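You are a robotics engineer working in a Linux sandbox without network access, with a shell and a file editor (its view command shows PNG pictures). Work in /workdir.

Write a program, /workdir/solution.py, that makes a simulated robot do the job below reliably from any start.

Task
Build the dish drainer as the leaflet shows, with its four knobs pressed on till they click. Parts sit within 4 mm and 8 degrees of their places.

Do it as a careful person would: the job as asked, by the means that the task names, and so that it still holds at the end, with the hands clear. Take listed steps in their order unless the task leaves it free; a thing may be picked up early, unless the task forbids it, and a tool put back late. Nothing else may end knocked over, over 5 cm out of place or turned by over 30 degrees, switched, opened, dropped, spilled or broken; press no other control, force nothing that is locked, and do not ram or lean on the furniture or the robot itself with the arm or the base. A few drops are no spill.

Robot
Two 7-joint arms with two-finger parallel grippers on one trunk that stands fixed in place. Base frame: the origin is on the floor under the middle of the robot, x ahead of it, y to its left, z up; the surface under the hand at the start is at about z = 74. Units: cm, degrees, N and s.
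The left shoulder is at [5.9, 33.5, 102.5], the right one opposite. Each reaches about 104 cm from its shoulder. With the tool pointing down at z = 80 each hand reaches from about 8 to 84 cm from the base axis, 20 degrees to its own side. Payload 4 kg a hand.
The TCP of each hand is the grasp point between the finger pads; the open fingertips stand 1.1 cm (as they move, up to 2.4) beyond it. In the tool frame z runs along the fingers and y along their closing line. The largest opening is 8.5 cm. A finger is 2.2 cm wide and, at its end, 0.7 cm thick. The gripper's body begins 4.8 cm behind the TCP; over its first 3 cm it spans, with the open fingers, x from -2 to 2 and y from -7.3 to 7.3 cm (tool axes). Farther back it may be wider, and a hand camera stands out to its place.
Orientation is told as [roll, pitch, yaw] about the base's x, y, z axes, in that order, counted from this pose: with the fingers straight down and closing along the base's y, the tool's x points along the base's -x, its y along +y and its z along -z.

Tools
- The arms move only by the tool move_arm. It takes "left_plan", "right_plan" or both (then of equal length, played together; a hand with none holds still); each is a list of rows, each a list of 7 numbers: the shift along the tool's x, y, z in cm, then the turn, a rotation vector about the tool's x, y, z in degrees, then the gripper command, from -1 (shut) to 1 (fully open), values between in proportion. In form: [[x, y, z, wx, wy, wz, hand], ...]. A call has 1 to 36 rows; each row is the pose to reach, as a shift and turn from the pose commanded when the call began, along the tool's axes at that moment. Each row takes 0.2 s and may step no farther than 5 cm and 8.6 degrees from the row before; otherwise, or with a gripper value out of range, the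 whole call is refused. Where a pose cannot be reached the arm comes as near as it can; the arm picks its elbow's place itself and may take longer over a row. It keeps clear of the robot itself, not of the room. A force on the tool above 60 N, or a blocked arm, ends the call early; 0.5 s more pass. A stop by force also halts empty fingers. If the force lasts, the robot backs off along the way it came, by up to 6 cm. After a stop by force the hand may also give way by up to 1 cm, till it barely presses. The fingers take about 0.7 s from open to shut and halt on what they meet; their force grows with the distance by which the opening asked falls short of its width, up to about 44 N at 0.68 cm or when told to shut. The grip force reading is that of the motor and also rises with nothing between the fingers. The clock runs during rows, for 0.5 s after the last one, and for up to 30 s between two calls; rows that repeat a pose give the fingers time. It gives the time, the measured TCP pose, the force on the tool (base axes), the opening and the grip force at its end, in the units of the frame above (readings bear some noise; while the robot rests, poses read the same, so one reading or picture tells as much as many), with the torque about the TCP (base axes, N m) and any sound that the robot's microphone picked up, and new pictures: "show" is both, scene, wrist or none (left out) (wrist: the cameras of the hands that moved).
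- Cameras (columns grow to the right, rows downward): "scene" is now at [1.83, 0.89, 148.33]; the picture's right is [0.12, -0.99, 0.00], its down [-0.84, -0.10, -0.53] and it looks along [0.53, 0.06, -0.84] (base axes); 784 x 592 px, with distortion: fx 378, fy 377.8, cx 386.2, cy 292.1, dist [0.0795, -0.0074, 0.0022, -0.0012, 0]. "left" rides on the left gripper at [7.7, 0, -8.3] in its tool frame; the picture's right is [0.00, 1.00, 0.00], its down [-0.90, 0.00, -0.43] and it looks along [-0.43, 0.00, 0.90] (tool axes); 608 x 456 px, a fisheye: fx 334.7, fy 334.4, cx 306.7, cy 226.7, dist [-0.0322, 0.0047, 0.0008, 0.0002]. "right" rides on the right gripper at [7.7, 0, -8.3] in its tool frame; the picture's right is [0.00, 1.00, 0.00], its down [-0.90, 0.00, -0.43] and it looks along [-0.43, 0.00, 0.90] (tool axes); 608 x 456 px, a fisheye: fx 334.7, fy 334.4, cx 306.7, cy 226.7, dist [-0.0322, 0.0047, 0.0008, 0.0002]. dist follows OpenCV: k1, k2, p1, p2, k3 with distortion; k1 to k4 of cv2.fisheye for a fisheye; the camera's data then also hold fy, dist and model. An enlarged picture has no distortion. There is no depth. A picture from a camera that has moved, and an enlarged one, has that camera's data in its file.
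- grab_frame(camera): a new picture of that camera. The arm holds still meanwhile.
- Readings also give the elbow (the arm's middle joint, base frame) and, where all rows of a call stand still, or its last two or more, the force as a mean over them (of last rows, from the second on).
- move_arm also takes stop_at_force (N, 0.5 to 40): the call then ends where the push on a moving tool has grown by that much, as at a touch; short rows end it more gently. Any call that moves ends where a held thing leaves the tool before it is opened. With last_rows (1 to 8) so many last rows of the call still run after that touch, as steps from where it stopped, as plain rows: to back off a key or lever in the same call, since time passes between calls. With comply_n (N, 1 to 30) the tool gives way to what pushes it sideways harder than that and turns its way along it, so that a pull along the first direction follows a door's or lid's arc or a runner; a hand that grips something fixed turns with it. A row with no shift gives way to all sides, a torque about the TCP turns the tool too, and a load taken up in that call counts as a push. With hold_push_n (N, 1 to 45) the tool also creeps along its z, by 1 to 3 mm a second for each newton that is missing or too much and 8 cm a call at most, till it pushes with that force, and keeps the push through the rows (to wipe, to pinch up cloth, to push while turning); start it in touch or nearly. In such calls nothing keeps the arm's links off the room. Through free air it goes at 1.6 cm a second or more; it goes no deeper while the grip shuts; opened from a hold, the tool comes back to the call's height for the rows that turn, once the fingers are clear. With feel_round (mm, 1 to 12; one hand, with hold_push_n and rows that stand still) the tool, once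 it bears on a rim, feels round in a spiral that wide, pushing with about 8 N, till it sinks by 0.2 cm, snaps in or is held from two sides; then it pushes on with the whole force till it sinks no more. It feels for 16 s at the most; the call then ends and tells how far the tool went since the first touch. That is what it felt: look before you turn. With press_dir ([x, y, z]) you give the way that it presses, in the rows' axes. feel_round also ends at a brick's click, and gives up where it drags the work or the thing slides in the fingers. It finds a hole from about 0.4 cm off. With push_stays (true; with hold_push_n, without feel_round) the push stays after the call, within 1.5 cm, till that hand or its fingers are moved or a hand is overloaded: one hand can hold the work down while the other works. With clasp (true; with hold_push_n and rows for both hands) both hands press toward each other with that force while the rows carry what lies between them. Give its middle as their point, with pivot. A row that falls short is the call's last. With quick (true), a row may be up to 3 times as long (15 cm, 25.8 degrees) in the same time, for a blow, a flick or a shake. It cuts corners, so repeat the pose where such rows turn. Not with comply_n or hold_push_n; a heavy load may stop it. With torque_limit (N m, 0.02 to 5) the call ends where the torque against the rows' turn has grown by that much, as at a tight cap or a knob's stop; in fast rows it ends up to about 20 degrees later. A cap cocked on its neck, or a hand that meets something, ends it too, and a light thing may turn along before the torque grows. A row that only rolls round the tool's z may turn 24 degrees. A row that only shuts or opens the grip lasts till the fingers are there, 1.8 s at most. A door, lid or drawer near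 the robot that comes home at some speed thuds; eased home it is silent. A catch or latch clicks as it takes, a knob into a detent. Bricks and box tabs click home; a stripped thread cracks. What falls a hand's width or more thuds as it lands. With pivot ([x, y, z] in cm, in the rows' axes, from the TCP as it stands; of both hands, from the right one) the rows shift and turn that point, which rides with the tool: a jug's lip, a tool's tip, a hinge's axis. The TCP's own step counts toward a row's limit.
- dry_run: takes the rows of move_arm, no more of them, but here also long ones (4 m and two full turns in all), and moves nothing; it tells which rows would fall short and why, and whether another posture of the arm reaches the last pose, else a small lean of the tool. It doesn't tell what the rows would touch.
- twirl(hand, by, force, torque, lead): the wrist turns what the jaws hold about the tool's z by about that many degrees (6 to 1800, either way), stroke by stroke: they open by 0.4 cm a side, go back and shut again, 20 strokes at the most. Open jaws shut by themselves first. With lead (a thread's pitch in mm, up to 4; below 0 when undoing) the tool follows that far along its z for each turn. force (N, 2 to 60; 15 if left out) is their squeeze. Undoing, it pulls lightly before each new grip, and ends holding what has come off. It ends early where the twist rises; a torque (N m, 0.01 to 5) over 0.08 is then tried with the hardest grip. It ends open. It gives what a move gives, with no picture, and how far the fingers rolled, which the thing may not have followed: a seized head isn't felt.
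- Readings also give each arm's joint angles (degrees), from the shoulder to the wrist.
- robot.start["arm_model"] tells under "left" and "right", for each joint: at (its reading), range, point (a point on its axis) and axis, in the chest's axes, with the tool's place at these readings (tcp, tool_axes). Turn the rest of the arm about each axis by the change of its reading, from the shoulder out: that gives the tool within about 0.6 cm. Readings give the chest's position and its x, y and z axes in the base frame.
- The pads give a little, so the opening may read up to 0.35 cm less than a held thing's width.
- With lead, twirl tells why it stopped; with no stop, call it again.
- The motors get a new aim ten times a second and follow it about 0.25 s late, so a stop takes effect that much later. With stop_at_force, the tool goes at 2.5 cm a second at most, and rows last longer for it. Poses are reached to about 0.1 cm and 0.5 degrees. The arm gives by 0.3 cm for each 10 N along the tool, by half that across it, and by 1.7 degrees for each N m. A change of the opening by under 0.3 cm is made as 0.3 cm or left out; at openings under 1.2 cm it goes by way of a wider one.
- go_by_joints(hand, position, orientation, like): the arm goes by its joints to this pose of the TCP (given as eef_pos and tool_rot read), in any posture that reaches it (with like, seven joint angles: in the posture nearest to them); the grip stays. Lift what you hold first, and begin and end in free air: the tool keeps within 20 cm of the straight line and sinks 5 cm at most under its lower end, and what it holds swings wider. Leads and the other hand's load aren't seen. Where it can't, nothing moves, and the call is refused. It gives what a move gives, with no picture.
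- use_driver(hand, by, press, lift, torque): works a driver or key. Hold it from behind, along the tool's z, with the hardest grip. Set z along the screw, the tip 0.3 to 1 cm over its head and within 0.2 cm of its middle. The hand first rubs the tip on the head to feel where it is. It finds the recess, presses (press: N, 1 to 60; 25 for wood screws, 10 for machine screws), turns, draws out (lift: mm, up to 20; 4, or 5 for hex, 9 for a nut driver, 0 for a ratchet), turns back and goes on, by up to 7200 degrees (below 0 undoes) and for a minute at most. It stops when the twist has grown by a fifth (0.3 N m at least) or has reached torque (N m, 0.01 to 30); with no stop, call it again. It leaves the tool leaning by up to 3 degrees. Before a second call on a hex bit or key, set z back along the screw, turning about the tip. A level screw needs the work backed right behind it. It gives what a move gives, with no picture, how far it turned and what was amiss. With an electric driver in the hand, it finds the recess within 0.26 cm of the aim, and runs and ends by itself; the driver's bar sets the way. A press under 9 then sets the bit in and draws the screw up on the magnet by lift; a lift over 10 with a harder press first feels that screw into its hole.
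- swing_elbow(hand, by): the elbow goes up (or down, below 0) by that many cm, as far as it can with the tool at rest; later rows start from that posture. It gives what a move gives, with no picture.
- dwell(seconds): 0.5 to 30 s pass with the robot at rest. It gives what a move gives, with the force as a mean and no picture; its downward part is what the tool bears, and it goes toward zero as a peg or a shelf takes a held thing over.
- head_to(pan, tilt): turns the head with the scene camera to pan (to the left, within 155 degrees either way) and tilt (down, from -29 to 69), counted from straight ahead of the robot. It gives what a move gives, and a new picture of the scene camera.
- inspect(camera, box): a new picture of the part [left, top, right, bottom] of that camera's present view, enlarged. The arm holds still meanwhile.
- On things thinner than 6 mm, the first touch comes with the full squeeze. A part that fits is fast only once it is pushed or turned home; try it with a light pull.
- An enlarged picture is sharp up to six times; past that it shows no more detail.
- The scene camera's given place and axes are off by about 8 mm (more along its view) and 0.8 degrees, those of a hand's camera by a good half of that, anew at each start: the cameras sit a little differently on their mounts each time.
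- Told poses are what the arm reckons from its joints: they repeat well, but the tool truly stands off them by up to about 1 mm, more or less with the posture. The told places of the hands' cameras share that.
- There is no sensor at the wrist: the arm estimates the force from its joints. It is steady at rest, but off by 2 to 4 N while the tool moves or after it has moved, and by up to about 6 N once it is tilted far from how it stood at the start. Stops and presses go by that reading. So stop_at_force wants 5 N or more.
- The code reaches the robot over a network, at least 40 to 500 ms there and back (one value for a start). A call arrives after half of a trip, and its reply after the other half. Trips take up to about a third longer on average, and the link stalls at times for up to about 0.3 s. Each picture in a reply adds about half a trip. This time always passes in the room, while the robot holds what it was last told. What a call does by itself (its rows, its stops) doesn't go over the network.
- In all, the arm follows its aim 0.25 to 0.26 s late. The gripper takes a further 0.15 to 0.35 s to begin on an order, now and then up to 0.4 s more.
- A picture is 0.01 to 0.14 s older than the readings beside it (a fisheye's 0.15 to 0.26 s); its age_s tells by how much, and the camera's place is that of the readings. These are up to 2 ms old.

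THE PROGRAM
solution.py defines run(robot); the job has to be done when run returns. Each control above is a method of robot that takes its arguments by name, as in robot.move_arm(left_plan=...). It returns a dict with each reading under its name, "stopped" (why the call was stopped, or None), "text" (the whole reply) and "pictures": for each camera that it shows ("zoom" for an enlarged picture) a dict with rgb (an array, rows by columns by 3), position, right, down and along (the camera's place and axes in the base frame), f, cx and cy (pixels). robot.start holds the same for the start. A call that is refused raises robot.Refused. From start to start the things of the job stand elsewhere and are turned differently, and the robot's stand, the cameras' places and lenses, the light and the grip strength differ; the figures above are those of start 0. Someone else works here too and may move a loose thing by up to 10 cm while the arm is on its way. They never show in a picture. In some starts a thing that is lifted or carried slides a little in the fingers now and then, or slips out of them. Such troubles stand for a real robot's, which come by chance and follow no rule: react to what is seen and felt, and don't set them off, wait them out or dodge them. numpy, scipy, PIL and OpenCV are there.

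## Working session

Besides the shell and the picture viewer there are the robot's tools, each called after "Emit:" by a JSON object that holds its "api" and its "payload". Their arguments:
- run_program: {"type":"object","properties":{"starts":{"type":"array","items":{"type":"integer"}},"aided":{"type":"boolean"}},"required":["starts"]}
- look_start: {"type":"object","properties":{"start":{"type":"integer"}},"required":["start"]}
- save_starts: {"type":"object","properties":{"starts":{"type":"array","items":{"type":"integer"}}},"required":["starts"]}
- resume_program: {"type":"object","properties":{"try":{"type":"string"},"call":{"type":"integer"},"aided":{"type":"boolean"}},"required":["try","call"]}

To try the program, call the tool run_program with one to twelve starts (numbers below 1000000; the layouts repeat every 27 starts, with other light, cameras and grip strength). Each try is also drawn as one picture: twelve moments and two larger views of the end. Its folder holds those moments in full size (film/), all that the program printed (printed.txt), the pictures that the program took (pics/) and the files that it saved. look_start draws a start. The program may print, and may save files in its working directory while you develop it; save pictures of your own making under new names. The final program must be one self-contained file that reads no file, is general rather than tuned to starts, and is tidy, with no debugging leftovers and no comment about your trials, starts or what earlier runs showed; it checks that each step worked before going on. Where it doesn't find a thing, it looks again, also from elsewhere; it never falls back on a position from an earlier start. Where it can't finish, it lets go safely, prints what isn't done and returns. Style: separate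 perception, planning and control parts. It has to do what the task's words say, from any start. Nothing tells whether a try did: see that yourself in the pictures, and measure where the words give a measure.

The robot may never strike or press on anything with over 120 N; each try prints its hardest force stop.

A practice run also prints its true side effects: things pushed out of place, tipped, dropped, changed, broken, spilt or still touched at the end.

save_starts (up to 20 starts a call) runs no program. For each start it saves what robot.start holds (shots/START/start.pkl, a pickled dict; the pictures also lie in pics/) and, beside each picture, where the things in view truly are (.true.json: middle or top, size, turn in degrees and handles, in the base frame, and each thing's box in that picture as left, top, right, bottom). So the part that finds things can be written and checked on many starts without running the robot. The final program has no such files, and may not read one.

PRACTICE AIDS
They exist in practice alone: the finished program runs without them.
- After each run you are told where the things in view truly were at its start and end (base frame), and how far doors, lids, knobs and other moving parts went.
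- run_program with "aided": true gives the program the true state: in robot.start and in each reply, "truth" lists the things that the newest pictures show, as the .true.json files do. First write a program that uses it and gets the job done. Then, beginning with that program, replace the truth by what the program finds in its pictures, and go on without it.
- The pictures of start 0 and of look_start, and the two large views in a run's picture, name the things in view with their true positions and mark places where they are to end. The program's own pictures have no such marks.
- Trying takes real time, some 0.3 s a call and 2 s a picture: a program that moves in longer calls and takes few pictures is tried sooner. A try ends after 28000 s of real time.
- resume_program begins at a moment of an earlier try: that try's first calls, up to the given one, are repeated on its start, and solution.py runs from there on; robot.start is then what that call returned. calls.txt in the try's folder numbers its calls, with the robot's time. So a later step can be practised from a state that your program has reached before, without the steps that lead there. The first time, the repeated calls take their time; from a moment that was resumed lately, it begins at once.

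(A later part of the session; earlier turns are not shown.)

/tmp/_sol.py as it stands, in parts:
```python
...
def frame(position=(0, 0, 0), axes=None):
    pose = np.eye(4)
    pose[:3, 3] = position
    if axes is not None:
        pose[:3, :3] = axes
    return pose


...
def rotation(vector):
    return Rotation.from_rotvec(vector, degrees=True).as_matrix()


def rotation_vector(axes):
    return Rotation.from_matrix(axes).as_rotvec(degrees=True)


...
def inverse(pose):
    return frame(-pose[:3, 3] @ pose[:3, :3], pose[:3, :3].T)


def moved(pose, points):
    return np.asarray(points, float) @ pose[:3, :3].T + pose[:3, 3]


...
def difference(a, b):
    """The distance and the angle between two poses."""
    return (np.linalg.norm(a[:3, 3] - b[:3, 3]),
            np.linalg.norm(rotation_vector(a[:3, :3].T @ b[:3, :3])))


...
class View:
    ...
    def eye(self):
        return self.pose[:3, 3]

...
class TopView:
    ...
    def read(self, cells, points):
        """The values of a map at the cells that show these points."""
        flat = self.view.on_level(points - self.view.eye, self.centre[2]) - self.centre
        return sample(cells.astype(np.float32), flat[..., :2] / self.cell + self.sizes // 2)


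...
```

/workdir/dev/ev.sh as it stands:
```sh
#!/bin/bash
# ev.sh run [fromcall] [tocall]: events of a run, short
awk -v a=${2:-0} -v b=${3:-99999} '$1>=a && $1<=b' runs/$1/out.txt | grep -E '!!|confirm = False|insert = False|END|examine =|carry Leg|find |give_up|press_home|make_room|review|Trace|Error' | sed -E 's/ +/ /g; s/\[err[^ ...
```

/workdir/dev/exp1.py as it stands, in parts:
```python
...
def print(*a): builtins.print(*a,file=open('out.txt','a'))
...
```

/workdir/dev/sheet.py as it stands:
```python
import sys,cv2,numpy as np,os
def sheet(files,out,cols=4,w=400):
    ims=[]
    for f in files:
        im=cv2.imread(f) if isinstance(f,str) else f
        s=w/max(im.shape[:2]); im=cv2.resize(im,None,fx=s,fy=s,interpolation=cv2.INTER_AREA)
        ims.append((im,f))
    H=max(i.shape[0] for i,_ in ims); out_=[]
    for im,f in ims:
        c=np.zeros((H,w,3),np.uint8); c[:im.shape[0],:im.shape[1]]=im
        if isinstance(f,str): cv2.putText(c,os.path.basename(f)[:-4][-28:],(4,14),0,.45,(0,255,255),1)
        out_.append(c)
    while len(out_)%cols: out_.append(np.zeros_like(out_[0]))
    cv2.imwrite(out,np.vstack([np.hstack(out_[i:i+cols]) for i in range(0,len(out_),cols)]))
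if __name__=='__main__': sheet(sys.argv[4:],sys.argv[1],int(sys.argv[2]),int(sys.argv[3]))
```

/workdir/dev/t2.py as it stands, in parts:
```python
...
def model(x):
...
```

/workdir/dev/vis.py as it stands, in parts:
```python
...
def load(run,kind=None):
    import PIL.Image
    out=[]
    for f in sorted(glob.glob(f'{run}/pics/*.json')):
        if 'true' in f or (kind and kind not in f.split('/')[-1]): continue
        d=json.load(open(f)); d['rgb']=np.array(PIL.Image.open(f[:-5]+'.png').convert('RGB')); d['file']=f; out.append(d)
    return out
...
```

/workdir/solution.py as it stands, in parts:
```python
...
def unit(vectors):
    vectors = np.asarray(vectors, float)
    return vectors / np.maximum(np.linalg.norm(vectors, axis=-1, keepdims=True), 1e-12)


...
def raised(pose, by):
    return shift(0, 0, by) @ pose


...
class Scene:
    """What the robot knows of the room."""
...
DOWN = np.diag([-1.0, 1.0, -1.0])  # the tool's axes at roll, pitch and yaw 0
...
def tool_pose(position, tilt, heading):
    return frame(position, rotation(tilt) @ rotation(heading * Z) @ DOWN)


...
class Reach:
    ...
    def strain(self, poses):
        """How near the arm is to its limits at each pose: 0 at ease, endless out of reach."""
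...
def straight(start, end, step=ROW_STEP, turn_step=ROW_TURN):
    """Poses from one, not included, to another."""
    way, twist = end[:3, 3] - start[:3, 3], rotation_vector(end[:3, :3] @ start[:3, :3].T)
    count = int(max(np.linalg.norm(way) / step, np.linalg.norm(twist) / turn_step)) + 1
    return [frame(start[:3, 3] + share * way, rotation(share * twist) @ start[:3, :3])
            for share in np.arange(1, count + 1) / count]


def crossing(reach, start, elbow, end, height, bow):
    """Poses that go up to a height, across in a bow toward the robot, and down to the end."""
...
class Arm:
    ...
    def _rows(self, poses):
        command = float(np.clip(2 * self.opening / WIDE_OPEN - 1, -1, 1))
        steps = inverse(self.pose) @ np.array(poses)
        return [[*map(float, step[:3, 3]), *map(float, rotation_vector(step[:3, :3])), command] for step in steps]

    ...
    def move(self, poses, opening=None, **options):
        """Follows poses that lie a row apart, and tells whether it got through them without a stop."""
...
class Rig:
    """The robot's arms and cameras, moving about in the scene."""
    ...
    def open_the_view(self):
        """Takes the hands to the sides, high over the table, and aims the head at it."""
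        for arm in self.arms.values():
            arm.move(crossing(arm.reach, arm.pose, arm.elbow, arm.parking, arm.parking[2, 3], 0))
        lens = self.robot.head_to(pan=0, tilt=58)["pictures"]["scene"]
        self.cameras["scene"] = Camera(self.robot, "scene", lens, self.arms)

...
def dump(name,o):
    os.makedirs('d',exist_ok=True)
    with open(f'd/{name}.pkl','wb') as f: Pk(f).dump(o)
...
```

```bash
cd /workdir && grep -hE "leant|hardest" runs/01[34]_*/out.txt | sed -E 's/.*(the (left|right) [a-z ]* leant[^]]*)\]/\1/; s/.*(hardest press[^]]*)\]/\1/' | cut -c1-300 | uniq | head -20; grep -lE "leant" runs/01[34]_*/out.txt; awk '$1==201' runs/014_start0/out.txt | head -1; ls runs/014_start0/film runs/014_start0/d | head -20
```

```text
the left forearm leant on something, up to 37 N', 'hardest press of base, trunk or arm so far: 36 N', 'stops so far: 1', 'stopped in row 18 (left hand): the arm was blocked (forearm on something outside); the commanded pose is now the measured one'
the left forearm leant on something, up to 11 N', 'hardest press of base, trunk or arm so far: 36 N', 'stops so far: 1'
hardest press of base, trunk or arm so far: 36 N', 'stops so far: 1'
hardest press of base, trunk or arm so far: 36 N', 'stops so far: 1', "stopped in row 6 (right hand): the force on the tool changed by as much as was asked; the commanded pose now lies on the row's line, as far along as the tool got"
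hardest press of base, trunk or arm so far: 36 N', 'stops so far: 1', 'stopped in row 3 (right hand): it sank and bears again, or is held from two sides; the commanded pose is now the measured one'
hardest press of base, trunk or arm so far: 36 N', 'stops so far: 1'
hardest press of base, trunk or arm so far: 36 N', 'stops so far: 1', "stopped in row 5 (left hand): the force on the tool changed by as much as was asked; the commanded pose now lies on the row's line, as far along as the tool got"
hardest press of base, trunk or arm so far: 36 N', 'stops so far: 1', 'stopped in row 3 (left hand): it sank and bears again, or is held from two sides; the commanded pose is now the measured one'
hardest press of base, trunk or arm so far: 36 N', 'stops so far: 1', "stopped in row 6 (right hand): the force on the tool changed by as much as was asked; the commanded pose now lies on the row's line, as far along as the tool got"
hardest press of base, trunk or arm so far: 36 N', 'stops so far: 1'
hardest press of base, trunk or arm so far: 36 N', 'stops so far: 1', "stopped in row 7 (right hand): the force on the tool changed by as much as was asked; the commanded pose now lies on the row's line, as far along as the tool got"
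hardest press of base, trunk or arm so far: 36 N', 'stops so far: 1', 'stopped in row 3 (right hand): it sank and bears again, or is held from two sides; the commanded pose is now the measured one'
hardest press of base, trunk or arm so far: 36 N', 'stops so far: 1', "stopped in row 18 (right hand): the force on the tool changed by as much as was asked; the commanded pose now lies on the row's line, as far along as the tool got"
hardest press of base, trunk or arm so far: 36 N', 'stops so far: 1', "stopped in row 4 (right hand): the force on the tool changed by as much as was asked; the commanded pose now lies on the row's line, as far along as the tool got"
hardest press of base, trunk or arm so far: 36 N', 'stops so far: 1'
hardest press of base, trunk or arm so far: 36 N', 'stops so far: 1', "stopped in row 12 (left hand): the force on the tool changed by as much as was asked; the commanded pose now lies on the row's line, as far along as the tool got"
hardest press of base, trunk or arm so far: 36 N', 'stops so far: 1'
hardest press of base, trunk or arm so far: 36 N', 'stops so far: 1', "stopped in row 9 (right hand): the force on the tool changed by as much as was asked; the commanded pose now lies on the row's line, as far along as the tool got"
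hardest press of base, trunk or arm so far: 36 N', 'stops so far: 1'
the left upper arm leant on something, up to 63 N', 'heard: pop, thud', 'hardest press of base, trunk or arm so far: 63 N', 'stops so far: 1', 'stopped in row 3 (left hand): the arm was blocked (upper arm on something outside); the commanded pose is now the measured one'
runs/014_start0/out.txt
runs/014_start8/out.txt
 201   459      > move_arm {} [63.92, 31.99, 83.29] [-0.3, -1.2, 1.6] ['left hand out of reach, approached as far as the arm can: row 18 (row 18: joint 2, 7 at its end (1 is at the shoulder); short by 0.2 cm and 4.0 degrees)', "left joints allow a turn about the tool's z of: [0.0, -360.0]", 'the left forearm leant on something, up to 37 N', 'hardest press of base, trunk or arm so far: 36 N', 'stops so far: 1', 'stopped in row 18 (left hand): the arm was blocked (forearm on something outside); the commanded pose is now the measured one']
runs/014_start0/d:
map.pkl
s112.pkl
s134.pkl
s156.pkl
s164.pkl
s188.pkl
s195.pkl
s201.pkl
s204.pkl
s207.pkl
s210.pkl
s213.pkl
s216.pkl
s219.pkl
s222.pkl
s225.pkl
s228.pkl
s231.pkl
s234.pkl
```

```bash
cd /workdir && grep -nE "leant" runs/014_start8/out.txt | cut -c1-420 | head -5; W=170 dev/ev.sh 014_start8 380 | head -90
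```

```text
192: 542  1563      > move_arm {} [27.8, -22.93, 87.79] [1.5, -0.1, -0.5] ['left hand out of reach, approached as far as the arm can: row 2 (row 2: joint 6, 7 at its end (1 is at the shoulder); short by 0.1 cm and 8.0 degrees)', "left joints allow a turn about the tool's z of: [360.0, 0.0]", 'the left upper arm leant on something, up to 63 N', 'heard: pop, thud', 'hardest press of base, trunk or arm so far: 63 N', 's
194: 543  1567       > move_arm {} [27.95, -22.97, 87.89] [1.8, -0.2, -0.5] ['left hand out of reach, approached as far as the arm can: row 2 (row 2: joint 6, 7 at its end (1 is at the shoulder); short by 0.3 cm and 5.0 degrees)', "left joints allow a turn about the tool's z of: [360.0, 0.0]", 'the left upper arm leant on something, up to 20 N', 'hardest press of base, trunk or arm so far: 63 N', 'stops so far: 1']
195: 544  1571       > move_arm {} [28.29, -23.11, 88.33] [1.7, -0.8, 0.1] ['left hand out of reach, approached as far as the arm can: row 1 (row 1: joint 6, 7 at its end (1 is at the shoulder); short by 0.4 cm and 7.0 degrees)', "left joints allow a turn about the tool's z of: [360.0, 0.0]", 'the left upper arm leant on something, up to 42 N', 'hardest press of base, trunk or arm so far: 63 N', 'stops so far: 1']
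196: 545  1574       > move_arm {} [28.37, -23.15, 88.37] [1.8, 0.1, -0.7] ['left hand out of reach, approached as far as the arm can: row 1 (row 1: joint 6, 7 at its end (1 is at the shoulder); short by 0.4 cm and 7.0 degrees)', "left joints allow a turn about the tool's z of: [360.0, 0.0]", 'the left upper arm leant on something, up to 45 N', 'hardest press of base, trunk or arm so far: 63 N', 'stops so far: 1']
197: 546  1580       > move_arm {} [28.39, -23.25, 88.42] [1.3, -0.4, -0.4] ['left hand out of reach, approached as far as the arm can: row 1 (row 1: joint 6, 7 at its end (1 is at the shoulder); short by 0.4 cm and 7.0 degrees)', "left joints allow a turn about the tool's z of: [360.0, 0.0]", 'the left upper arm leant on something, up to 49 N', 'hardest press of base, trunk or arm so far: 63 N', 'stops so far: 1']
 405 1028 carry Leg(knob [ 24.19 -23.31 74.63] tilt 1.1  left grip 0 tilt 1/0 -> [35.66 18. 84.4 ] d1.2 cost 4.9)
 412 1049 examine = knob [ 24.05 -23.16 74.9 ] tilt 180.0 
 417 1065 carry Leg(knob [ 25.17 -18.99 74.62]  left grip 0 tilt 1/0 -> [35.66 18. 84.4 ] d1.2 cost 5.4)
 424 1088 examine = knob [ 25.06 -18.9 74.9 ] 
 428 1104 carry Leg(knob [ 25.06 -18.9 74.9 ]  left grip 0 tilt 0/0 -> [35.66 18. 84.4 ] d1.2 cost 4.8)
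 456 1217 carry Leg(knob [ 48.5 -24.73 76.05] tilt 90.2  right grip 30 tilt 0/0 -> [ 50.2 -26.4 76.28] d0.0 cost 21.2)
 461 1244 examine = knob [ 48.4 -24.68 76.1 ] 
 464 1252 carry Leg(knob [ 48.4 -24.68 76.1 ]  right grip 0 tilt 0/0 -> [53.56 -9.93 84.4 ] d1.2 cost 4.3)
 474 1266 confirm = False knob [ 48.43 -24.65 76.1 ]  knob [-0. 0.01 -0. 0. 0. -0. ] sup -0.01 seen 0.8
 475 1267 carry !! Mishap the knob is not where it was
 479 1275 carry Leg(knob [ 48.43 -24.65 76.1 ]  right grip 0 tilt 0/0 -> [53.56 -9.93 84.4 ] d1.2 cost 4.3)
 482 1283 examine = gone
 482 1283 find knob [ 48.43 -24.65 76.1 ]
 492 1307 carry Leg(knob [ 55.44 -24.41 76.1 ]  right grip 0 tilt 0/0 -> [53.56 -9.93 84.4 ] d1.2 cost 4.3)
 520 1400 carry Leg(knob [ 24.05 -23.16 74.9 ] tilt 180.0  left grip 19 tilt 35/55 -> [ 38.2 -26.42 76.28] d0.0 cost 25.7)
 521 1413 carry !! Mishap the arm does not reach there
 523 1429 carry Leg(knob [ 24.05 -23.16 74.9 ] tilt 180.0  left grip 19 tilt 35/55 -> [ 38.2 -26.42 76.28] d0.0 cost 25.7)
 524 1442 carry !! Mishap the arm does not reach there
 526 1459 carry Leg(knob [ 24.05 -23.16 74.9 ] tilt 180.0  left grip 19 tilt 35/55 -> [ 38.2 -26.42 76.28] d0.0 cost 25.7)
 527 1473 carry !! Mishap the arm does not reach there
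 529 1492 carry Leg(knob [ 24.05 -23.16 74.9 ] tilt 180.0  left grip 19 tilt 35/55 -> [ 38.2 -26.42 76.28] d0.0 cost 25.7)
 542 1563 give_up
 552 1604 confirm = False knob [ 30.12 -24.88 87.64] tilt 113.8  knob [ 0. 0.19 -0. -0.03 -0.01 0.02] sup 0.05 seen 1.0
 552 1604 carry !! Mishap the hand did not get through
 553 1622 carry Leg(knob [ 30.12 -24.88 87.64] tilt 113.8  right grip 14 tilt 17/15 -> [ 33.74 -27.07 76.28] d0.0 cost 21.1)
 629 1805 examine = knob [ 31.83 -24.6 76.3 ] tilt 90.0 
 632 1822 carry Leg(knob [ 31.83 -24.6 76.3 ] tilt 90.0  left grip 4 tilt 55/35 -> [ 32.84 -27.07 75.2 ] d0.0 cost 14.8)
 633 1829 carry !! Mishap the arm does not reach there
 635 1842 carry Leg(knob [ 31.83 -24.6 76.3 ] tilt 90.0  left grip 5 tilt 45/45 -> [ 32.84 -27.07 75.2 ] d0.0 cost 15.4)
 636 1851 carry !! Mishap the arm does not reach there
 638 1867 carry Leg(knob [ 31.83 -24.6 76.3 ] tilt 90.0  left grip 12 tilt 0/0 -> [ 33.74 -27.07 76.28] d0.0 cost 20.7)
 639 1880 carry !! Mishap the arm does not reach there
 641 1895 carry Leg(knob [ 31.83 -24.6 76.3 ] tilt 90.0  left grip 11 tilt 0/0 -> [ 33.74 -27.07 76.28] d0.0 cost 20.8)
 642 1910 carry !! Mishap the arm does not reach there
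 644 1924 carry Leg(knob [ 31.83 -24.6 76.3 ] tilt 90.0  right grip 14 tilt 15/15 -> [ 33.74 -27.07 76.28] d0.0 cost 21.0)
 668 2006 carry Leg(knob [ 32.95 -27.17 76.28] tilt 90.0  left grip 4 tilt 55/35 -> [ 32.84 -27.07 75.2 ] d0.0 cost 14.7)
 669 2012 carry !! Mishap the arm does not reach there
 671 2023 carry Leg(knob [ 32.95 -27.17 76.28] tilt 90.0  left grip 5 tilt 45/45 -> [ 32.84 -27.07 75.2 ] d0.0 cost 15.4)
 672 2032 carry !! Mishap the arm does not reach there
 674 2049 carry Leg(knob [ 32.95 -27.17 76.28] tilt 90.0  left grip 11 tilt 0/0 -> [ 32.2 -26.44 76.28] d0.0 cost 20.9)
 675 2063 carry !! Mishap the arm does not reach there
 677 2078 carry Leg(knob [ 32.95 -27.17 76.28] tilt 90.0  left grip 12 tilt 0/0 -> [ 39.74 -27.06 76.28] d0.0 cost 20.9)
 678 2090 carry !! Mishap the arm does not reach there
 680 2104 carry Leg(knob [ 32.95 -27.17 76.28] tilt 90.0  right grip 14 tilt 15/15 -> [ 39.74 -27.06 76.28] d0.0 cost 21.0)
 704 2180 carry Leg(knob [ 38.92 -27.12 76.28] tilt 90.0  left grip 4 tilt 55/35 -> [ 38.84 -27.06 75.2 ] d0.0 cost 14.7)
 705 2186 carry !! Mishap the arm does not reach there
 707 2198 carry Leg(knob [ 38.92 -27.12 76.28] tilt 90.0  left grip 5 tilt 45/45 -> [ 38.84 -27.06 75.2 ] d0.0 cost 15.4)
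 708 2207 carry !! Mishap the arm does not reach there
 710 2223 carry Leg(knob [ 38.92 -27.12 76.28] tilt 90.0  right grip 12 tilt 0/0 -> [ 45.75 -30.05 76.28] d0.0 cost 20.8)
 734 2301 carry Leg(knob [ 45. -30.12 76.28] tilt 90.0  left grip 4 tilt 55/35 -> [ 44.83 -24.05 75.2 ] d0.0 cost 14.8)
 735 2306 carry !! Mishap the arm does not reach there
 737 2318 carry Leg(knob [ 45. -30.12 76.28] tilt 90.0  left grip 5 tilt 45/45 -> [ 44.85 -30.05 75.2 ] d0.0 cost 15.6)
 738 2326 carry !! Mishap the arm does not reach there
 740 2342 carry Leg(knob [ 45. -30.12 76.28] tilt 90.0  right grip 12 tilt 0/0 -> [ 51.74 -27.03 76.28] d0.0 cost 21.0)
 764 2415 carry Leg(knob [ 50.92 -27.04 76.28] tilt 90.0  left grip 4 tilt 55/35 -> [ 44.83 -24.05 75.2 ] d0.0 cost 14.8)
 765 2422 carry !! Mishap the arm does not reach there
 767 2438 carry Leg(knob [ 50.92 -27.04 76.28] tilt 90.0  left grip 5 tilt 45/45 -> [ 50.84 -27.03 75.2 ] d0.0 cost 15.7)
 768 2451 carry !! Mishap the arm does not reach there
 770 2475 carry Leg(knob [ 50.92 -27.04 76.28] tilt 90.0  right grip 12 tilt 0/0 -> [ 57.74 -27.02 76.28] d0.0 cost 21.1)
 794 2565 carry Leg(knob [ 57.01 -27.13 76.28] tilt 90.0  left grip 4 tilt 55/35 -> [ 56.84 -27.02 75.2 ] d0.0 cost 15.0)
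 795 2574 carry !! Mishap the arm does not reach there
 797 2606 carry Leg(knob [ 57.01 -27.13 76.28] tilt 90.0  left grip 5 tilt 45/45 -> [ 56.84 -27.02 75.2 ] d0.0 cost 15.9)
 798 2629 carry !! Mishap the arm does not reach there
 800 2674 carry Leg(knob [ 57.01 -27.13 76.28] tilt 90.0  right grip 5 tilt 45/45 -> [ 56.84 -27.02 75.2 ] d0.0 cost 17.0)
 801 2699 carry !! Mishap the arm does not reach there
 803 2732 carry Leg(knob [ 57.01 -27.13 76.28] tilt 90.0  right grip 6 tilt 45/45 -> [ 56.84 -27.02 75.2 ] d0.0 cost 17.5)
 828 2843 carry Leg(knob [ 56.89 -27.07 76.1 ]  right grip 0 tilt 0/0 -> [35.13 -9.64 84.4 ] d1.2 cost 4.6)
 852 2922 review
 859 2956 confirm = False knob [35.64 17.94 85.27]  placed knob [-0.2 0.35 0.14 0. 0.06 0. ] sup 0.08 seen 2.1
 863 2979 examine = gone
 863 2979 find knob [35.64 17.94 85.27]
 876 3051 carry Leg(knob [25.86 39.54 75.08] tilt 90.0  right grip 35 tilt 30/0 -> [35.78 26.19 76.28] d0.0 cost 23.3)
 877 3068 carry !! Mishap the arm does not reach there
 879 3085 carry Leg(knob [25.86 39.54 75.08] tilt 90.0  right grip 31 tilt 30/15 -> [34.43 32.83 76.28] d0.0 cost 23.3)
 880 3098 carry !! Mishap the arm does not reach there
 882 3115 carry Leg(knob [25.86 39.54 75.08] tilt 90.0  right grip 31 tilt 60/15 -> [34.43 32.83 76.28] d0.0 cost 25.4)
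 883 3128 carry !! Mishap the arm does not reach there
 885 3145 carry Leg(knob [25.86 39.54 75.08] tilt 90.0  left grip 33 tilt 15/15 -> [34.43 32.83 76.28] d0.0 cost 27.5)
 909 3224 carry Leg(knob [35.04 32.22 76.3 ] tilt 90.0  right grip 4 tilt 55/35 -> [34.88 26.19 75.2 ] d0.0 cost 14.4)
 910 3232 carry !! Mishap the arm does not reach there
 912 3259 carry Leg(knob [35.04 32.22 76.3 ] tilt 90.0  left grip 4 tilt 55/35 -> [34.88 26.19 75.2 ] d0.0 cost 15.7)
 913 3279 carry !! Mishap the arm does not reach there
 915 3314 carry Leg(knob [35.04 32.22 76.3 ] tilt 90.0  left grip 9 tilt 15/15 -> [43.24 25.29 76.28] d0.0 cost 21.0)
 940 3422 carry Leg(knob [43.91 25.98 76.28] tilt 90.0  left grip 4 tilt 55/35 -> [43.88 25.93 75.2 ] d0.0 cost 14.5)
 941 3433 carry !! Mishap the arm does not reach there
 943 3458 carry Leg(knob [43.91 25.98 76.28] tilt 90.0  left grip 5 tilt 45/45 -> [43.88 25.93 75.2 ] d0.0 cost 15.2)
 945 3473 carry !! Mishap the arm does not reach there
 947 3500 carry Leg(knob [43.91 25.98 76.28] tilt 90.0  left grip 5 tilt 45/45 -> [49.88 25.75 75.2 ] d0.0 cost 15.4)
 949 3511 carry !! Mishap the arm does not reach there
 951 3527 carry Leg(knob [43.91 25.98 76.28] tilt 90.0  left grip 5 tilt 45/45 -> [34.88 26.19 75.2 ] d0.0 cost 15.4)
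```

```bash
cd /workdir
cat > dev/exp2.py <<'E'
import pickle
def run(robot):
    scene=Scene(74.); rig=Rig(robot,scene); R=rig.arms['left'].readings; rng=np.random.default_rng(int(abs(R['left_eef_pos'][0])*100))
    rig.open_the_view(); data=[]; notes=[]
    q=lambda s:np.array(R[s+'_joint angles'])
    for s,arm in rig.arms.items():
        o=arm.reach.outward
        def mv(poses,tag):
            a,p=q(s),arm.pose; rows=arm._rows(poses); t=R['time']
            r=robot.move_arm(**{s+'_plan':rows}); R.update(r)
            data.append(dict(side=s,q0=a,q1=q(s),p0=p,p1=arm.pose,poses=poses,tag=tag,text=r['text'],dt=R['time']-t,elbow=arm.elbow))
        for k in range(22):
            for _ in range(200):
                tilt=rng.uniform(0,50)*unit([*rng.normal(size=2),0]); end=tool_pose((rng.uniform(28,58),o*rng.uniform(-15,50),rng.uniform(104,112)),tilt,rng.uniform(0,360))
                if arm.reach.strain(end[None])[0]<.4: break
            path=crossing(arm.reach,arm.pose,arm.elbow,end,104,0)
            n=int(rng.choice([3,6,12]))
            for i in range(0,len(path),n): mv(straight(arm.pose,path[i],4.5,8)+path[i+1:i+n],'path')
            if k%3==1:
                by=float(rng.choice([-12,-6,6])); a=q(s); e=arm.elbow
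                try:
                    r=robot.swing_elbow(hand=s,by=by); R.update(r); notes.append(f'swing {by} {a} -> {q(s)} elbow {e}->{arm.elbow}')
                    mv([arm.pose]*5,'still'); mv(straight(arm.pose,raised(arm.pose,4),1),'up')
                except robot.Refused as ex: notes.append(str(ex))
            if k%5==4:
                d=data[rng.integers(len(data)-40,len(data))] if len(data)>40 else data[-5]
                if d['side']==s:
                    rot=Rotation.from_matrix(d['p1'][:3,:3]@DOWN).as_euler('xyz',degrees=True); a=q(s); t=R['time']
                    try:
                        r=robot.go_by_joints(hand=s,position=list(d['p1'][:3,3]),orientation=list(rot),like=list(d['q1'])); R.update(r)
                        notes.append(f"gbj {a} -> {q(s)} like {d['q1']} dt {R['time']-t:.1f} "+' | '.join(l for l in r['text'].split('\n') if not l.startswith(('left_','right_','time','chest','head'))))
                    except robot.Refused as ex: notes.append(f"gbj refused {a} like {d['q1']} {ex}")
        arm.move(crossing(arm.reach,arm.pose,arm.elbow,arm.parking,104,0))
    pickle.dump(dict(data=data,start={k:v for k,v in robot.start.items() if k!='pictures'}),open('ik.pkl','wb')); open('out.txt','w').write('\n'.join(notes))
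E
(cat src/*.py dev/exp2.py) > solution.py
```

```text
(no output)
```

Emit:
{"api": "run_program", "payload": {"starts": [5], "aided": true}}

```text
start 5: the program ran to its end; ended at 466 s after 218 calls; force stops 0; side effects: none; picture: runs/015_start5/film.png
truly, at the start (base frame, cm): drip board middle [58.4, 4.3, 75.9], turned -83.0 degrees; plate hoop middle [46.9, 44.5, 79.3], turned -90.0 degrees; plate hoop middle [46.9, 40.0, 79.3], turned -90.0 degrees; plate hoop middle [46.9, 35.5, 79.3], turned -90.0 degrees; plate hoop middle [46.9, 31.0, 79.3], turned -90.0 degrees; plate hoop middle [46.9, 26.5, 79.3], turned -90.0 degrees; cutlery cup middle [62.2, 38.3, 79.4], turned -46.0 degrees; cutlery cup middle [45.5, 53.9, 78.2], turned 46.0 degrees; corner post middle [44.5, -18.2, 80.2], turned -90.0 degrees; corner post middle [51.5, -18.1, 80.2], turned -90.0 degrees; corner post middle [58.5, -18.1, 80.2], turned -90.0 degrees; corner post middle [65.5, -18.0, 80.2], turned -90.0 degrees; side rail middle [55.1, -30.6, 76.5], turned 0.0 degrees; side rail middle [55.1, -36.4, 76.5], turned 0.0 degrees; post knob middle [35.1, -26.4, 74.9], turned 136.0 degrees; post knob middle [37.1, 2.2, 74.9], turned 83.0 degrees
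truly, at the end (base frame, cm): drip board middle [58.4, 4.3, 75.9], turned -83.0 degrees; plate hoop middle [46.9, 44.5, 79.3], turned -90.0 degrees; plate hoop middle [46.9, 40.0, 79.3], turned -90.0 degrees; plate hoop middle [46.9, 35.5, 79.3], turned -90.0 degrees; plate hoop middle [46.9, 31.0, 79.3], turned -90.0 degrees; plate hoop middle [46.9, 26.5, 79.3], turned -90.0 degrees; cutlery cup middle [62.2, 38.3, 79.4], turned -46.0 degrees; cutlery cup middle [45.5, 53.9, 78.2], turned 46.0 degrees; corner post middle [44.5, -18.2, 80.2], turned -90.0 degrees; corner post middle [51.5, -18.1, 80.2], turned -90.0 degrees; corner post middle [58.5, -18.1, 80.2], turned -90.0 degrees; corner post middle [65.5, -18.0, 80.2], turned -90.0 degrees; side rail middle [55.1, -30.6, 76.5], turned 0.0 degrees; side rail middle [55.1, -36.4, 76.5], turned 0.0 degrees; post knob middle [35.1, -26.4, 74.9], turned 136.0 degrees; post knob middle [37.1, 2.2, 74.9], turned 83.0 degrees
```

```bash
cd /workdir && cut -c1-260 runs/015_start5/out.txt; cat > dev/ik0.py <<'E'
exec(open('/workdir/dev/lib.py').read())
D=pickle.load(open('/workdir/runs/015_start5/ik.pkl','rb')); st=D['start']
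class Kin:
    def __init__(s,side):
        m=st['arm_model'][side]; s.at=np.array(m['at']); s.rng=np.array(m['range']); C=frame(st['chest position'],np.array(st['chest axes']).T)
        s.pt=moved(C,m['point']); s.ax=unit(np.array(m['axis'])@C[:3,:3].T); s.T=C@frame(m['tcp'],Rotation.from_matrix(np.array(m['tool_axes']).T).as_matrix())
    def fk(s,q):
        M=np.eye(4); P=[];A=[]
        for p,a,d in zip(s.pt,s.ax,q-s.at):
            P.append(moved(M,p)); A.append(M[:3,:3]@a); R=rotation(a*d); M=M@frame(p-R@p,R)
        T=M@s.T; P=np.array(P);A=np.array(A)
        return T,np.vstack([np.cross(A,T[:3,3]-P).T,A.T]),P
    def swivel(s,q):
        P=s.fk(q)[2]; w=unit(P[5]-P[1]); e=P[3]-P[1]; o=np.sign(P[1][1])
        return np.degrees(np.arctan2(e@(o*unit(np.cross(Z,w))),e@unit(Z-w[2]*w)))
    def track(s,q,poses,W=np.ones(7),null=None):
        q=q.copy(); cur=s.fk(q)[0]
        for goal in poses:
            for p in straight(cur,goal,2,3.5):
                for it in range(2):
                    T,J,_=s.fk(q); e=np.r_[p[:3,3]-T[:3,3],np.radians(rotation_vector(p[:3,:3]@T[:3,:3].T))]
                    Jw=J*W; dq=W*(np.linalg.pinv(Jw)@e)
                    if null and it==0:
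                        n=np.linalg.svd(J)[2][-1]; dq=dq+n*(n@null(s,q))
                    q+=np.degrees(dq)
            cur=goal
        return q
K={s:Kin(s) for s in ('left','right')}
if __name__=='__main__':
  for d in D['data'][:60]:
    k=K[d['side']]; off=inverse(d['p0'])@k.fk(d['q0'])[0]; q=k.track(d['q0'],[p@off for p in d['poses']])
    print(d['tag'],len(d['poses']),f"dt {d['dt']:.1f} fk {difference(k.fk(d['q1'])[0],d['p1'])[0]:.2f} sw {k.swivel(d['q0']):.0f}->{k.swivel(d['q1']):.0f} minnorm {k.swivel(q):.0f}",d['q1'].round(),'reach' in d['text'])
E
OMP_NUM_THREADS=1 python dev/ik0.py
```

```text
swing -6.0 [-12.7 -13.4  19.8 118.3 -18.9  73.1  98.6] -> [ 50.7 -33.7  50.7 118.9   8.6  69.1  57.2] elbow [ -3.39  31.5  143.5 ]->[ -7.92  51.21 137.81]
swing -12.0 [  3.3  17.3  26.6  87.5 -43.3  87.   81.1] -> [-60.8  47.1 -94.2  85.5  19.   72.7  26.1] elbow [ 18.79  32.9  142.6 ]->[ 19.8   60.1  131.61]
gbj [-59.7  45.2 -96.2  79.3  17.8  78.6  25. ] -> [-14.7  11.8  23.4 109.1 -35.6  89.7 158. ] like [-14.5  11.8  23.8 109.2 -35.8  89.9 158.3] dt 7.6 
swing -12.0 [ 67.   36.    6.2  68.3  35.8  83.5 -76.5] -> [ 34.8  53.2 -71.7  66.9  81.3 115.  -96.4] elbow [ 16.19  10.39 136.51]->[ 33.9   14.8  128.21]
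gbj [-54.   38.3 -92.5  97.3  47.9 101.4 118.1] -> [ 50.  -33.4  50.8 118.9   8.   69.   58.1] like [ 50.6 -33.6  50.7 118.9   8.6  69.1  57.2] dt 7.2 
swing -12.0 [ 75.2   3.5  20.6 113.9   1.6  23.1  69.8] -> [124.9  36.4 107.7 115.  -69.1  55.  133.7] elbow [  7.3  30.5 144.5]->[ -7.4   11.28 136.  ]
swing 6.0 [107.5  74.6 134.7 127.7 -73.1  68.7  33.8] -> [107.5  74.5 134.7 127.8 -73.2  68.7  33.9] elbow [ -4.7  -6.3 113.2]->[ -4.7   -6.29 113.31]
gbj refused [ 81.1  33.   96.2 116.8 -77.4  90.2 129.7] like [107.5  74.6 134.7 127.7 -73.1  68.7  33.8] it found no way there; nothing moved
swing 6.0 [ 48.5  63.1 128.  101.8 -53.7  91.3  58.7] -> [ 54.5  54.6 119.7 101.9 -45.7  80.9  50.8] elbow [ 32.22   5.81 121.12]->[ 27.31   5.71 126.39]
swing -12.0 [ 77.8  36.7  68.8  83.8 -24.7 112.7  47.5] -> [ 81.1  43.5  82.   84.  -29.1 117.2  57.1] elbow [ 12.3    8.21 135.9 ]->[ 11.59   4.11 132.6 ]
gbj [ 76.2  33.1  66.1  78.4 -22.5 117.6  44.1] -> [ 97.4  31.1 153.9 121.2 -32.4  77.3  80. ] like [100.   30.3 154.9 121.3 -31.6  76.1  78.5] dt 4.8 
swing 6.0 [-38.5  30.8 -58.8  70.5  27.8  93.6  84.8] -> [-21.8  22.7 -25.   71.3  11.6  88.9  98. ] elbow [ 21.88 -46.8  138.89]->[ 20.61 -39.5  141.41]
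swing -12.0 [ -7.4   9.6  12.9  94.9 -23.6 101.3  49.3] -> [ -68.7   46.3 -102.4   93.    12.2   93.9   -7.2] elbow [ 13.   -34.51 143.9 ]->[ 15.7  -61.38 132.  ]
gbj [ -68.3   43.5 -103.6   86.8    9.6   99.4   -7.7] -> [-38.8  31.1 -59.6  70.6  28.2  93.8  84.4] like [-38.5  30.8 -58.8  70.5  27.8  93.6  84.8] dt 5.7 
swing -6.0 [  -5.9   20.4  -38.6   95.6   44.1   78.6 -132.1] -> [ -24.6   37.1  -78.6   95.1   61.5   98.  -147.3] elbow [ 20.11 -35.09 142.1 ]->[ 28.21 -44.29 136.38]
gbj [-68.1  39.1 -83.   83.   26.5  72.7  15.7] -> [-80.6  23.2 -92.6 104.4  23.4  77.3 120.6] like [-80.5  22.4 -91.7 104.4  22.6  77.  121.5] dt 6.2 
swing 6.0 [-150.6   15.3 -138.6  113.9   25.    56.   -22.3] -> [-150.6   15.3 -138.7  113.9   25.    56.   -22.3] elbow [ -4.1 -36.8 143.2]->[ -4.1 -36.8 143.2]
swing -6.0 [-144.8  -37.8 -147.4   55.    -4.8   95.3  131.4] -> [-132.1  -49.  -104.5   54.5  -33.5  102.4  148.9] elbow [ 26.3  -16.61 135.49]->[ 26.6   -8.21 129.59]
gbj [-115.4  -41.8  -82.9   93.   -61.4   84.8   80.2] -> [-132.    18.6 -126.9  114.2   -5.    62.8  -36.5] like [-137.4   17.  -129.7  114.4   -7.6   63.2  -33.1] dt 6.8 
swing -12.0 [-167.   -13.9 -140.2   90.    -7.3   75.7  121.3] -> [-144.9  -45.2  -74.7   89.6  -45.1   97.   159.2] elbow [ 15.9  -28.99 143.2 ]->[ 30.18 -14.79 131.7 ]
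swing -6.0 [-126.7  -48.8 -117.1   55.3  -78.2  105.7 -104.3] -> [-123.3  -56.3  -96.5   55.1  -95.5  116.2 -104.1] elbow [ 23.89  -6.38 129.8 ]->[ 24.39  -2.8  125.31]
gbj [-126.9  -50.7 -106.6   48.3  -88.1  113.7 -109.6] -> [-112.2  -37.8 -142.8   49.3  -24.3   98.8 -113.1] like [-114.9  -36.9 -149.8   49.1  -20.    98.  -115.5] dt 4.1 
path 12 dt 4.7 fk 0.07 sw -12->-3 minnorm -3 [  1.  21.   7.  94.  -7. 102. -21.] False
path 3 dt 1.4 fk 0.05 sw -3->-1 minnorm -0 [  8.  24.   4.  94.  -7. 107. -16.] False
path 3 dt 1.4 fk 0.04 sw -1->-0 minnorm -0 [  2.  16.   2.  98.  -6. 100.   3.] False
path 3 dt 1.5 fk 0.06 sw -0->-0 minnorm -0 [ -4.   7.   1. 103.  -7.  92.  23.] False
path 3 dt 1.4 fk 0.04 sw -0->0 minnorm 0 [ -9.  -0.   4. 108.  -9.  86.  46.] False
path 3 dt 1.4 fk 0.03 sw 0->2 minnorm 2 [-12.  -8.  10. 113. -13.  79.  71.] False
path 3 dt 1.4 fk 0.07 sw 2->8 minnorm 7 [-13. -13.  20. 118. -19.  73.  99.] False
still 5 dt 1.8 fk 0.08 sw 50->50 minnorm 50 [ 51. -34.  51. 119.   9.  69.  57.] False
up 5 dt 1.7 fk 0.06 sw 50->51 minnorm 51 [ 49. -33.  47. 112.   7.  76.  56.] False
path 3 dt 1.4 fk 0.05 sw 51->38 minnorm 38 [ 45. -26.  48. 111.   4.  76.  44.] False
path 3 dt 1.4 fk 0.03 sw 38->27 minnorm 27 [ 39. -20.  49. 110.  -0.  76.  31.] False
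path 3 dt 1.4 fk 0.03 sw 27->18 minnorm 18 [ 33. -14.  47. 108.  -2.  76.  16.] False
path 3 dt 1.5 fk 0.09 sw 18->11 minnorm 11 [ 28. -10.  44. 106.  -4.  76.  -0.] False
path 3 dt 1.3 fk 0.03 sw 11->6 minnorm 6 [ 25.  -6.  42. 105.  -5.  77. -18.] False
path 3 dt 1.4 fk 0.04 sw 6->2 minnorm 2 [ 23.  -3.  41. 103.  -4.  77. -38.] False
path 3 dt 1.4 fk 0.02 sw 2->-1 minnorm -1 [ 22.   1.  40. 101.  -4.  78. -57.] False
path 3 dt 1.4 fk 0.05 sw -1->-4 minnorm -4 [ 23.   4.  40.  99.  -3.  78. -77.] False
path 3 dt 1.3 fk 0.09 sw -4->-6 minnorm -7 [ 23.   7.  41.  97.  -3.  79. -96.] False
path 2 dt 1.2 fk 0.04 sw -6->-9 minnorm -9 [  27.    9.   46.   96.   -3.   79. -108.] False
path 6 dt 2.0 fk 0.06 sw -9->-7 minnorm -7 [ 19.   8.  41.  97.  -9.  80. -66.] False
path 6 dt 2.0 fk 0.04 sw -7->-6 minnorm -7 [ 12.   8.  37.  99. -14.  82. -23.] False
path 6 dt 2.0 fk 0.08 sw -6->-6 minnorm -6 [  5.   8.  33. 101. -20.  83.  21.] False
path 6 dt 2.0 fk 0.03 sw -6->-6 minnorm -6 [ -2.   9.  30. 103. -26.  85.  64.] False
path 6 dt 1.9 fk 0.10 sw -6->-5 minnorm -5 [ -9.  10.  26. 106. -30.  87. 107.] False
path 6 dt 2.0 fk 0.04 sw -5->-6 minnorm -5 [-14.  12.  25. 109. -36.  89. 151.] False
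path 1 dt 1.0 fk 0.05 sw -6->-6 minnorm -6 [-14.  12.  24. 109. -36.  90. 158.] False
path 6 dt 2.1 fk 0.07 sw -6->-7 minnorm -7 [ -3.  15.  24.  95. -41.  88. 105.] False
path 3 dt 1.4 fk 0.08 sw -7->-9 minnorm -9 [  3.  17.  27.  88. -43.  87.  81.] False
still 5 dt 1.8 fk 0.09 sw 65->65 minnorm 65 [-61.  47. -94.  86.  19.  73.  26.] False
up 5 dt 1.8 fk 0.02 sw 65->66 minnorm 65 [-60.  45. -96.  79.  18.  79.  25.] False
path 6 dt 2.0 fk 0.02 sw -6->1 minnorm 1 [ -4.  -2.  14. 109. -19.  70. 160.] False
path 6 dt 2.0 fk 0.03 sw 1->-1 minnorm -1 [  6.  -6.  -2. 110.  13.  61. 149.] False
path 2 dt 1.2 fk 0.04 sw -1->-1 minnorm -1 [  9.  -4.  -7. 111.  25.  61. 146.] False
path 12 dt 3.2 fk 0.07 sw -1->1 minnorm 1 [ 8.  4. -5. 98. 16. 68. 75.] False
path 12 dt 3.2 fk 0.06 sw 1->-0 minnorm -1 [12. 14.  3. 82.  7. 77.  3.] False
path 12 dt 3.2 fk 0.11 sw -0->-7 minnorm -8 [ 16.  24.  16.  66.  -6.  89. -68.] False
path 4 dt 1.6 fk 0.06 sw -7->-11 minnorm -11 [ 16.  28.  20.  58. -11.  95. -92.] False
path 12 dt 3.2 fk 0.08 sw -11->-4 minnorm -4 [ 60.  28.   8.  76.  29.  77. -84.] False
path 3 dt 1.4 fk 0.06 sw -4->-3 minnorm -3 [ 67.  36.   6.  68.  36.  84. -76.] False
still 5 dt 1.8 fk 0.03 sw 57->57 minnorm 57 [ 35.  53. -72.  67.  81. 115. -96.] False
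up 5 dt 1.8 fk 0.05 sw 57->48 minnorm 57 [ 38.  47. -63.  62.  75. 113. -90.] False
path 6 dt 2.0 fk 0.02 sw 48->33 minnorm 52 [ 29.  36. -51.  74.  55. 104. -47.] False
path 6 dt 2.1 fk 0.04 sw 33->35 minnorm 36 [ 12.  34. -60.  84.  50. 104.  -6.] False
path 4 dt 1.6 fk 0.05 sw 35->35 minnorm 39 [  2.  33. -63.  90.  47. 104.  24.] False
path 11 dt 3.0 fk 0.04 sw 35->52 minnorm 62 [-54.  38. -92.  97.  48. 101. 118.] False
path 6 dt 2.0 fk 0.06 sw 49->19 minnorm 20 [ 65. -20.  30. 125.   1.  44.  59.] False
path 6 dt 2.7 fk 0.05 sw 19->-2 minnorm -2 [ 75.   4.  21. 114.   2.  23.  70.] False
still 5 dt 2.6 fk 0.06 sw -52->-52 minnorm -52 [125.  36. 108. 115. -69.  55. 134.] False
up 5 dt 1.7 fk 0.03 sw -52->-55 minnorm -54 [127.  36. 113. 109. -64.  60. 128.] False
path 12 dt 3.4 fk 0.02 sw -55->-31 minnorm -31 [118.  32. 168. 126. -31.  71. 117.] False
path 1 dt 1.0 fk 0.04 sw -31->-24 minnorm -24 [116.  30. 170. 126. -30.  68. 118.] False
path 3 dt 1.3 fk 0.04 sw -24->-33 minnorm -32 [108.  30. 162. 123. -30.  72.  97.] False
path 3 dt 1.4 fk 0.05 sw -33->-39 minnorm -39 [100.  30. 155. 121. -32.  76.  78.] False
path 3 dt 1.4 fk 0.06 sw -39->-45 minnorm -46 [ 92.  31. 148. 119. -32.  80.  58.] False
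path 3 dt 1.4 fk 0.07 sw -45->-52 minnorm -52 [ 84.  33. 141. 116. -33.  85.  40.] False
path 3 dt 1.4 fk 0.03 sw -52->-59 minnorm -59 [ 75.  36. 135. 114. -35.  91.  23.] False
path 3 dt 1.3 fk 0.11 sw -59->-67 minnorm -67 [ 67.  41. 131. 111. -37.  97.   6.] False
path 3 dt 1.4 fk 0.03 sw -67->-70 minnorm -76 [ 62.  43. 127. 108. -37. 102. -14.] False
path 1 dt 1.0 fk 0.04 sw -70->-71 minnorm -73 [ 62.  44. 126. 107. -37. 102. -20.] False
path 6 dt 2.0 fk 0.05 sw -71->-82 minnorm -83 [ 88.  50. 137. 118. -49.  89.   1.] False
```

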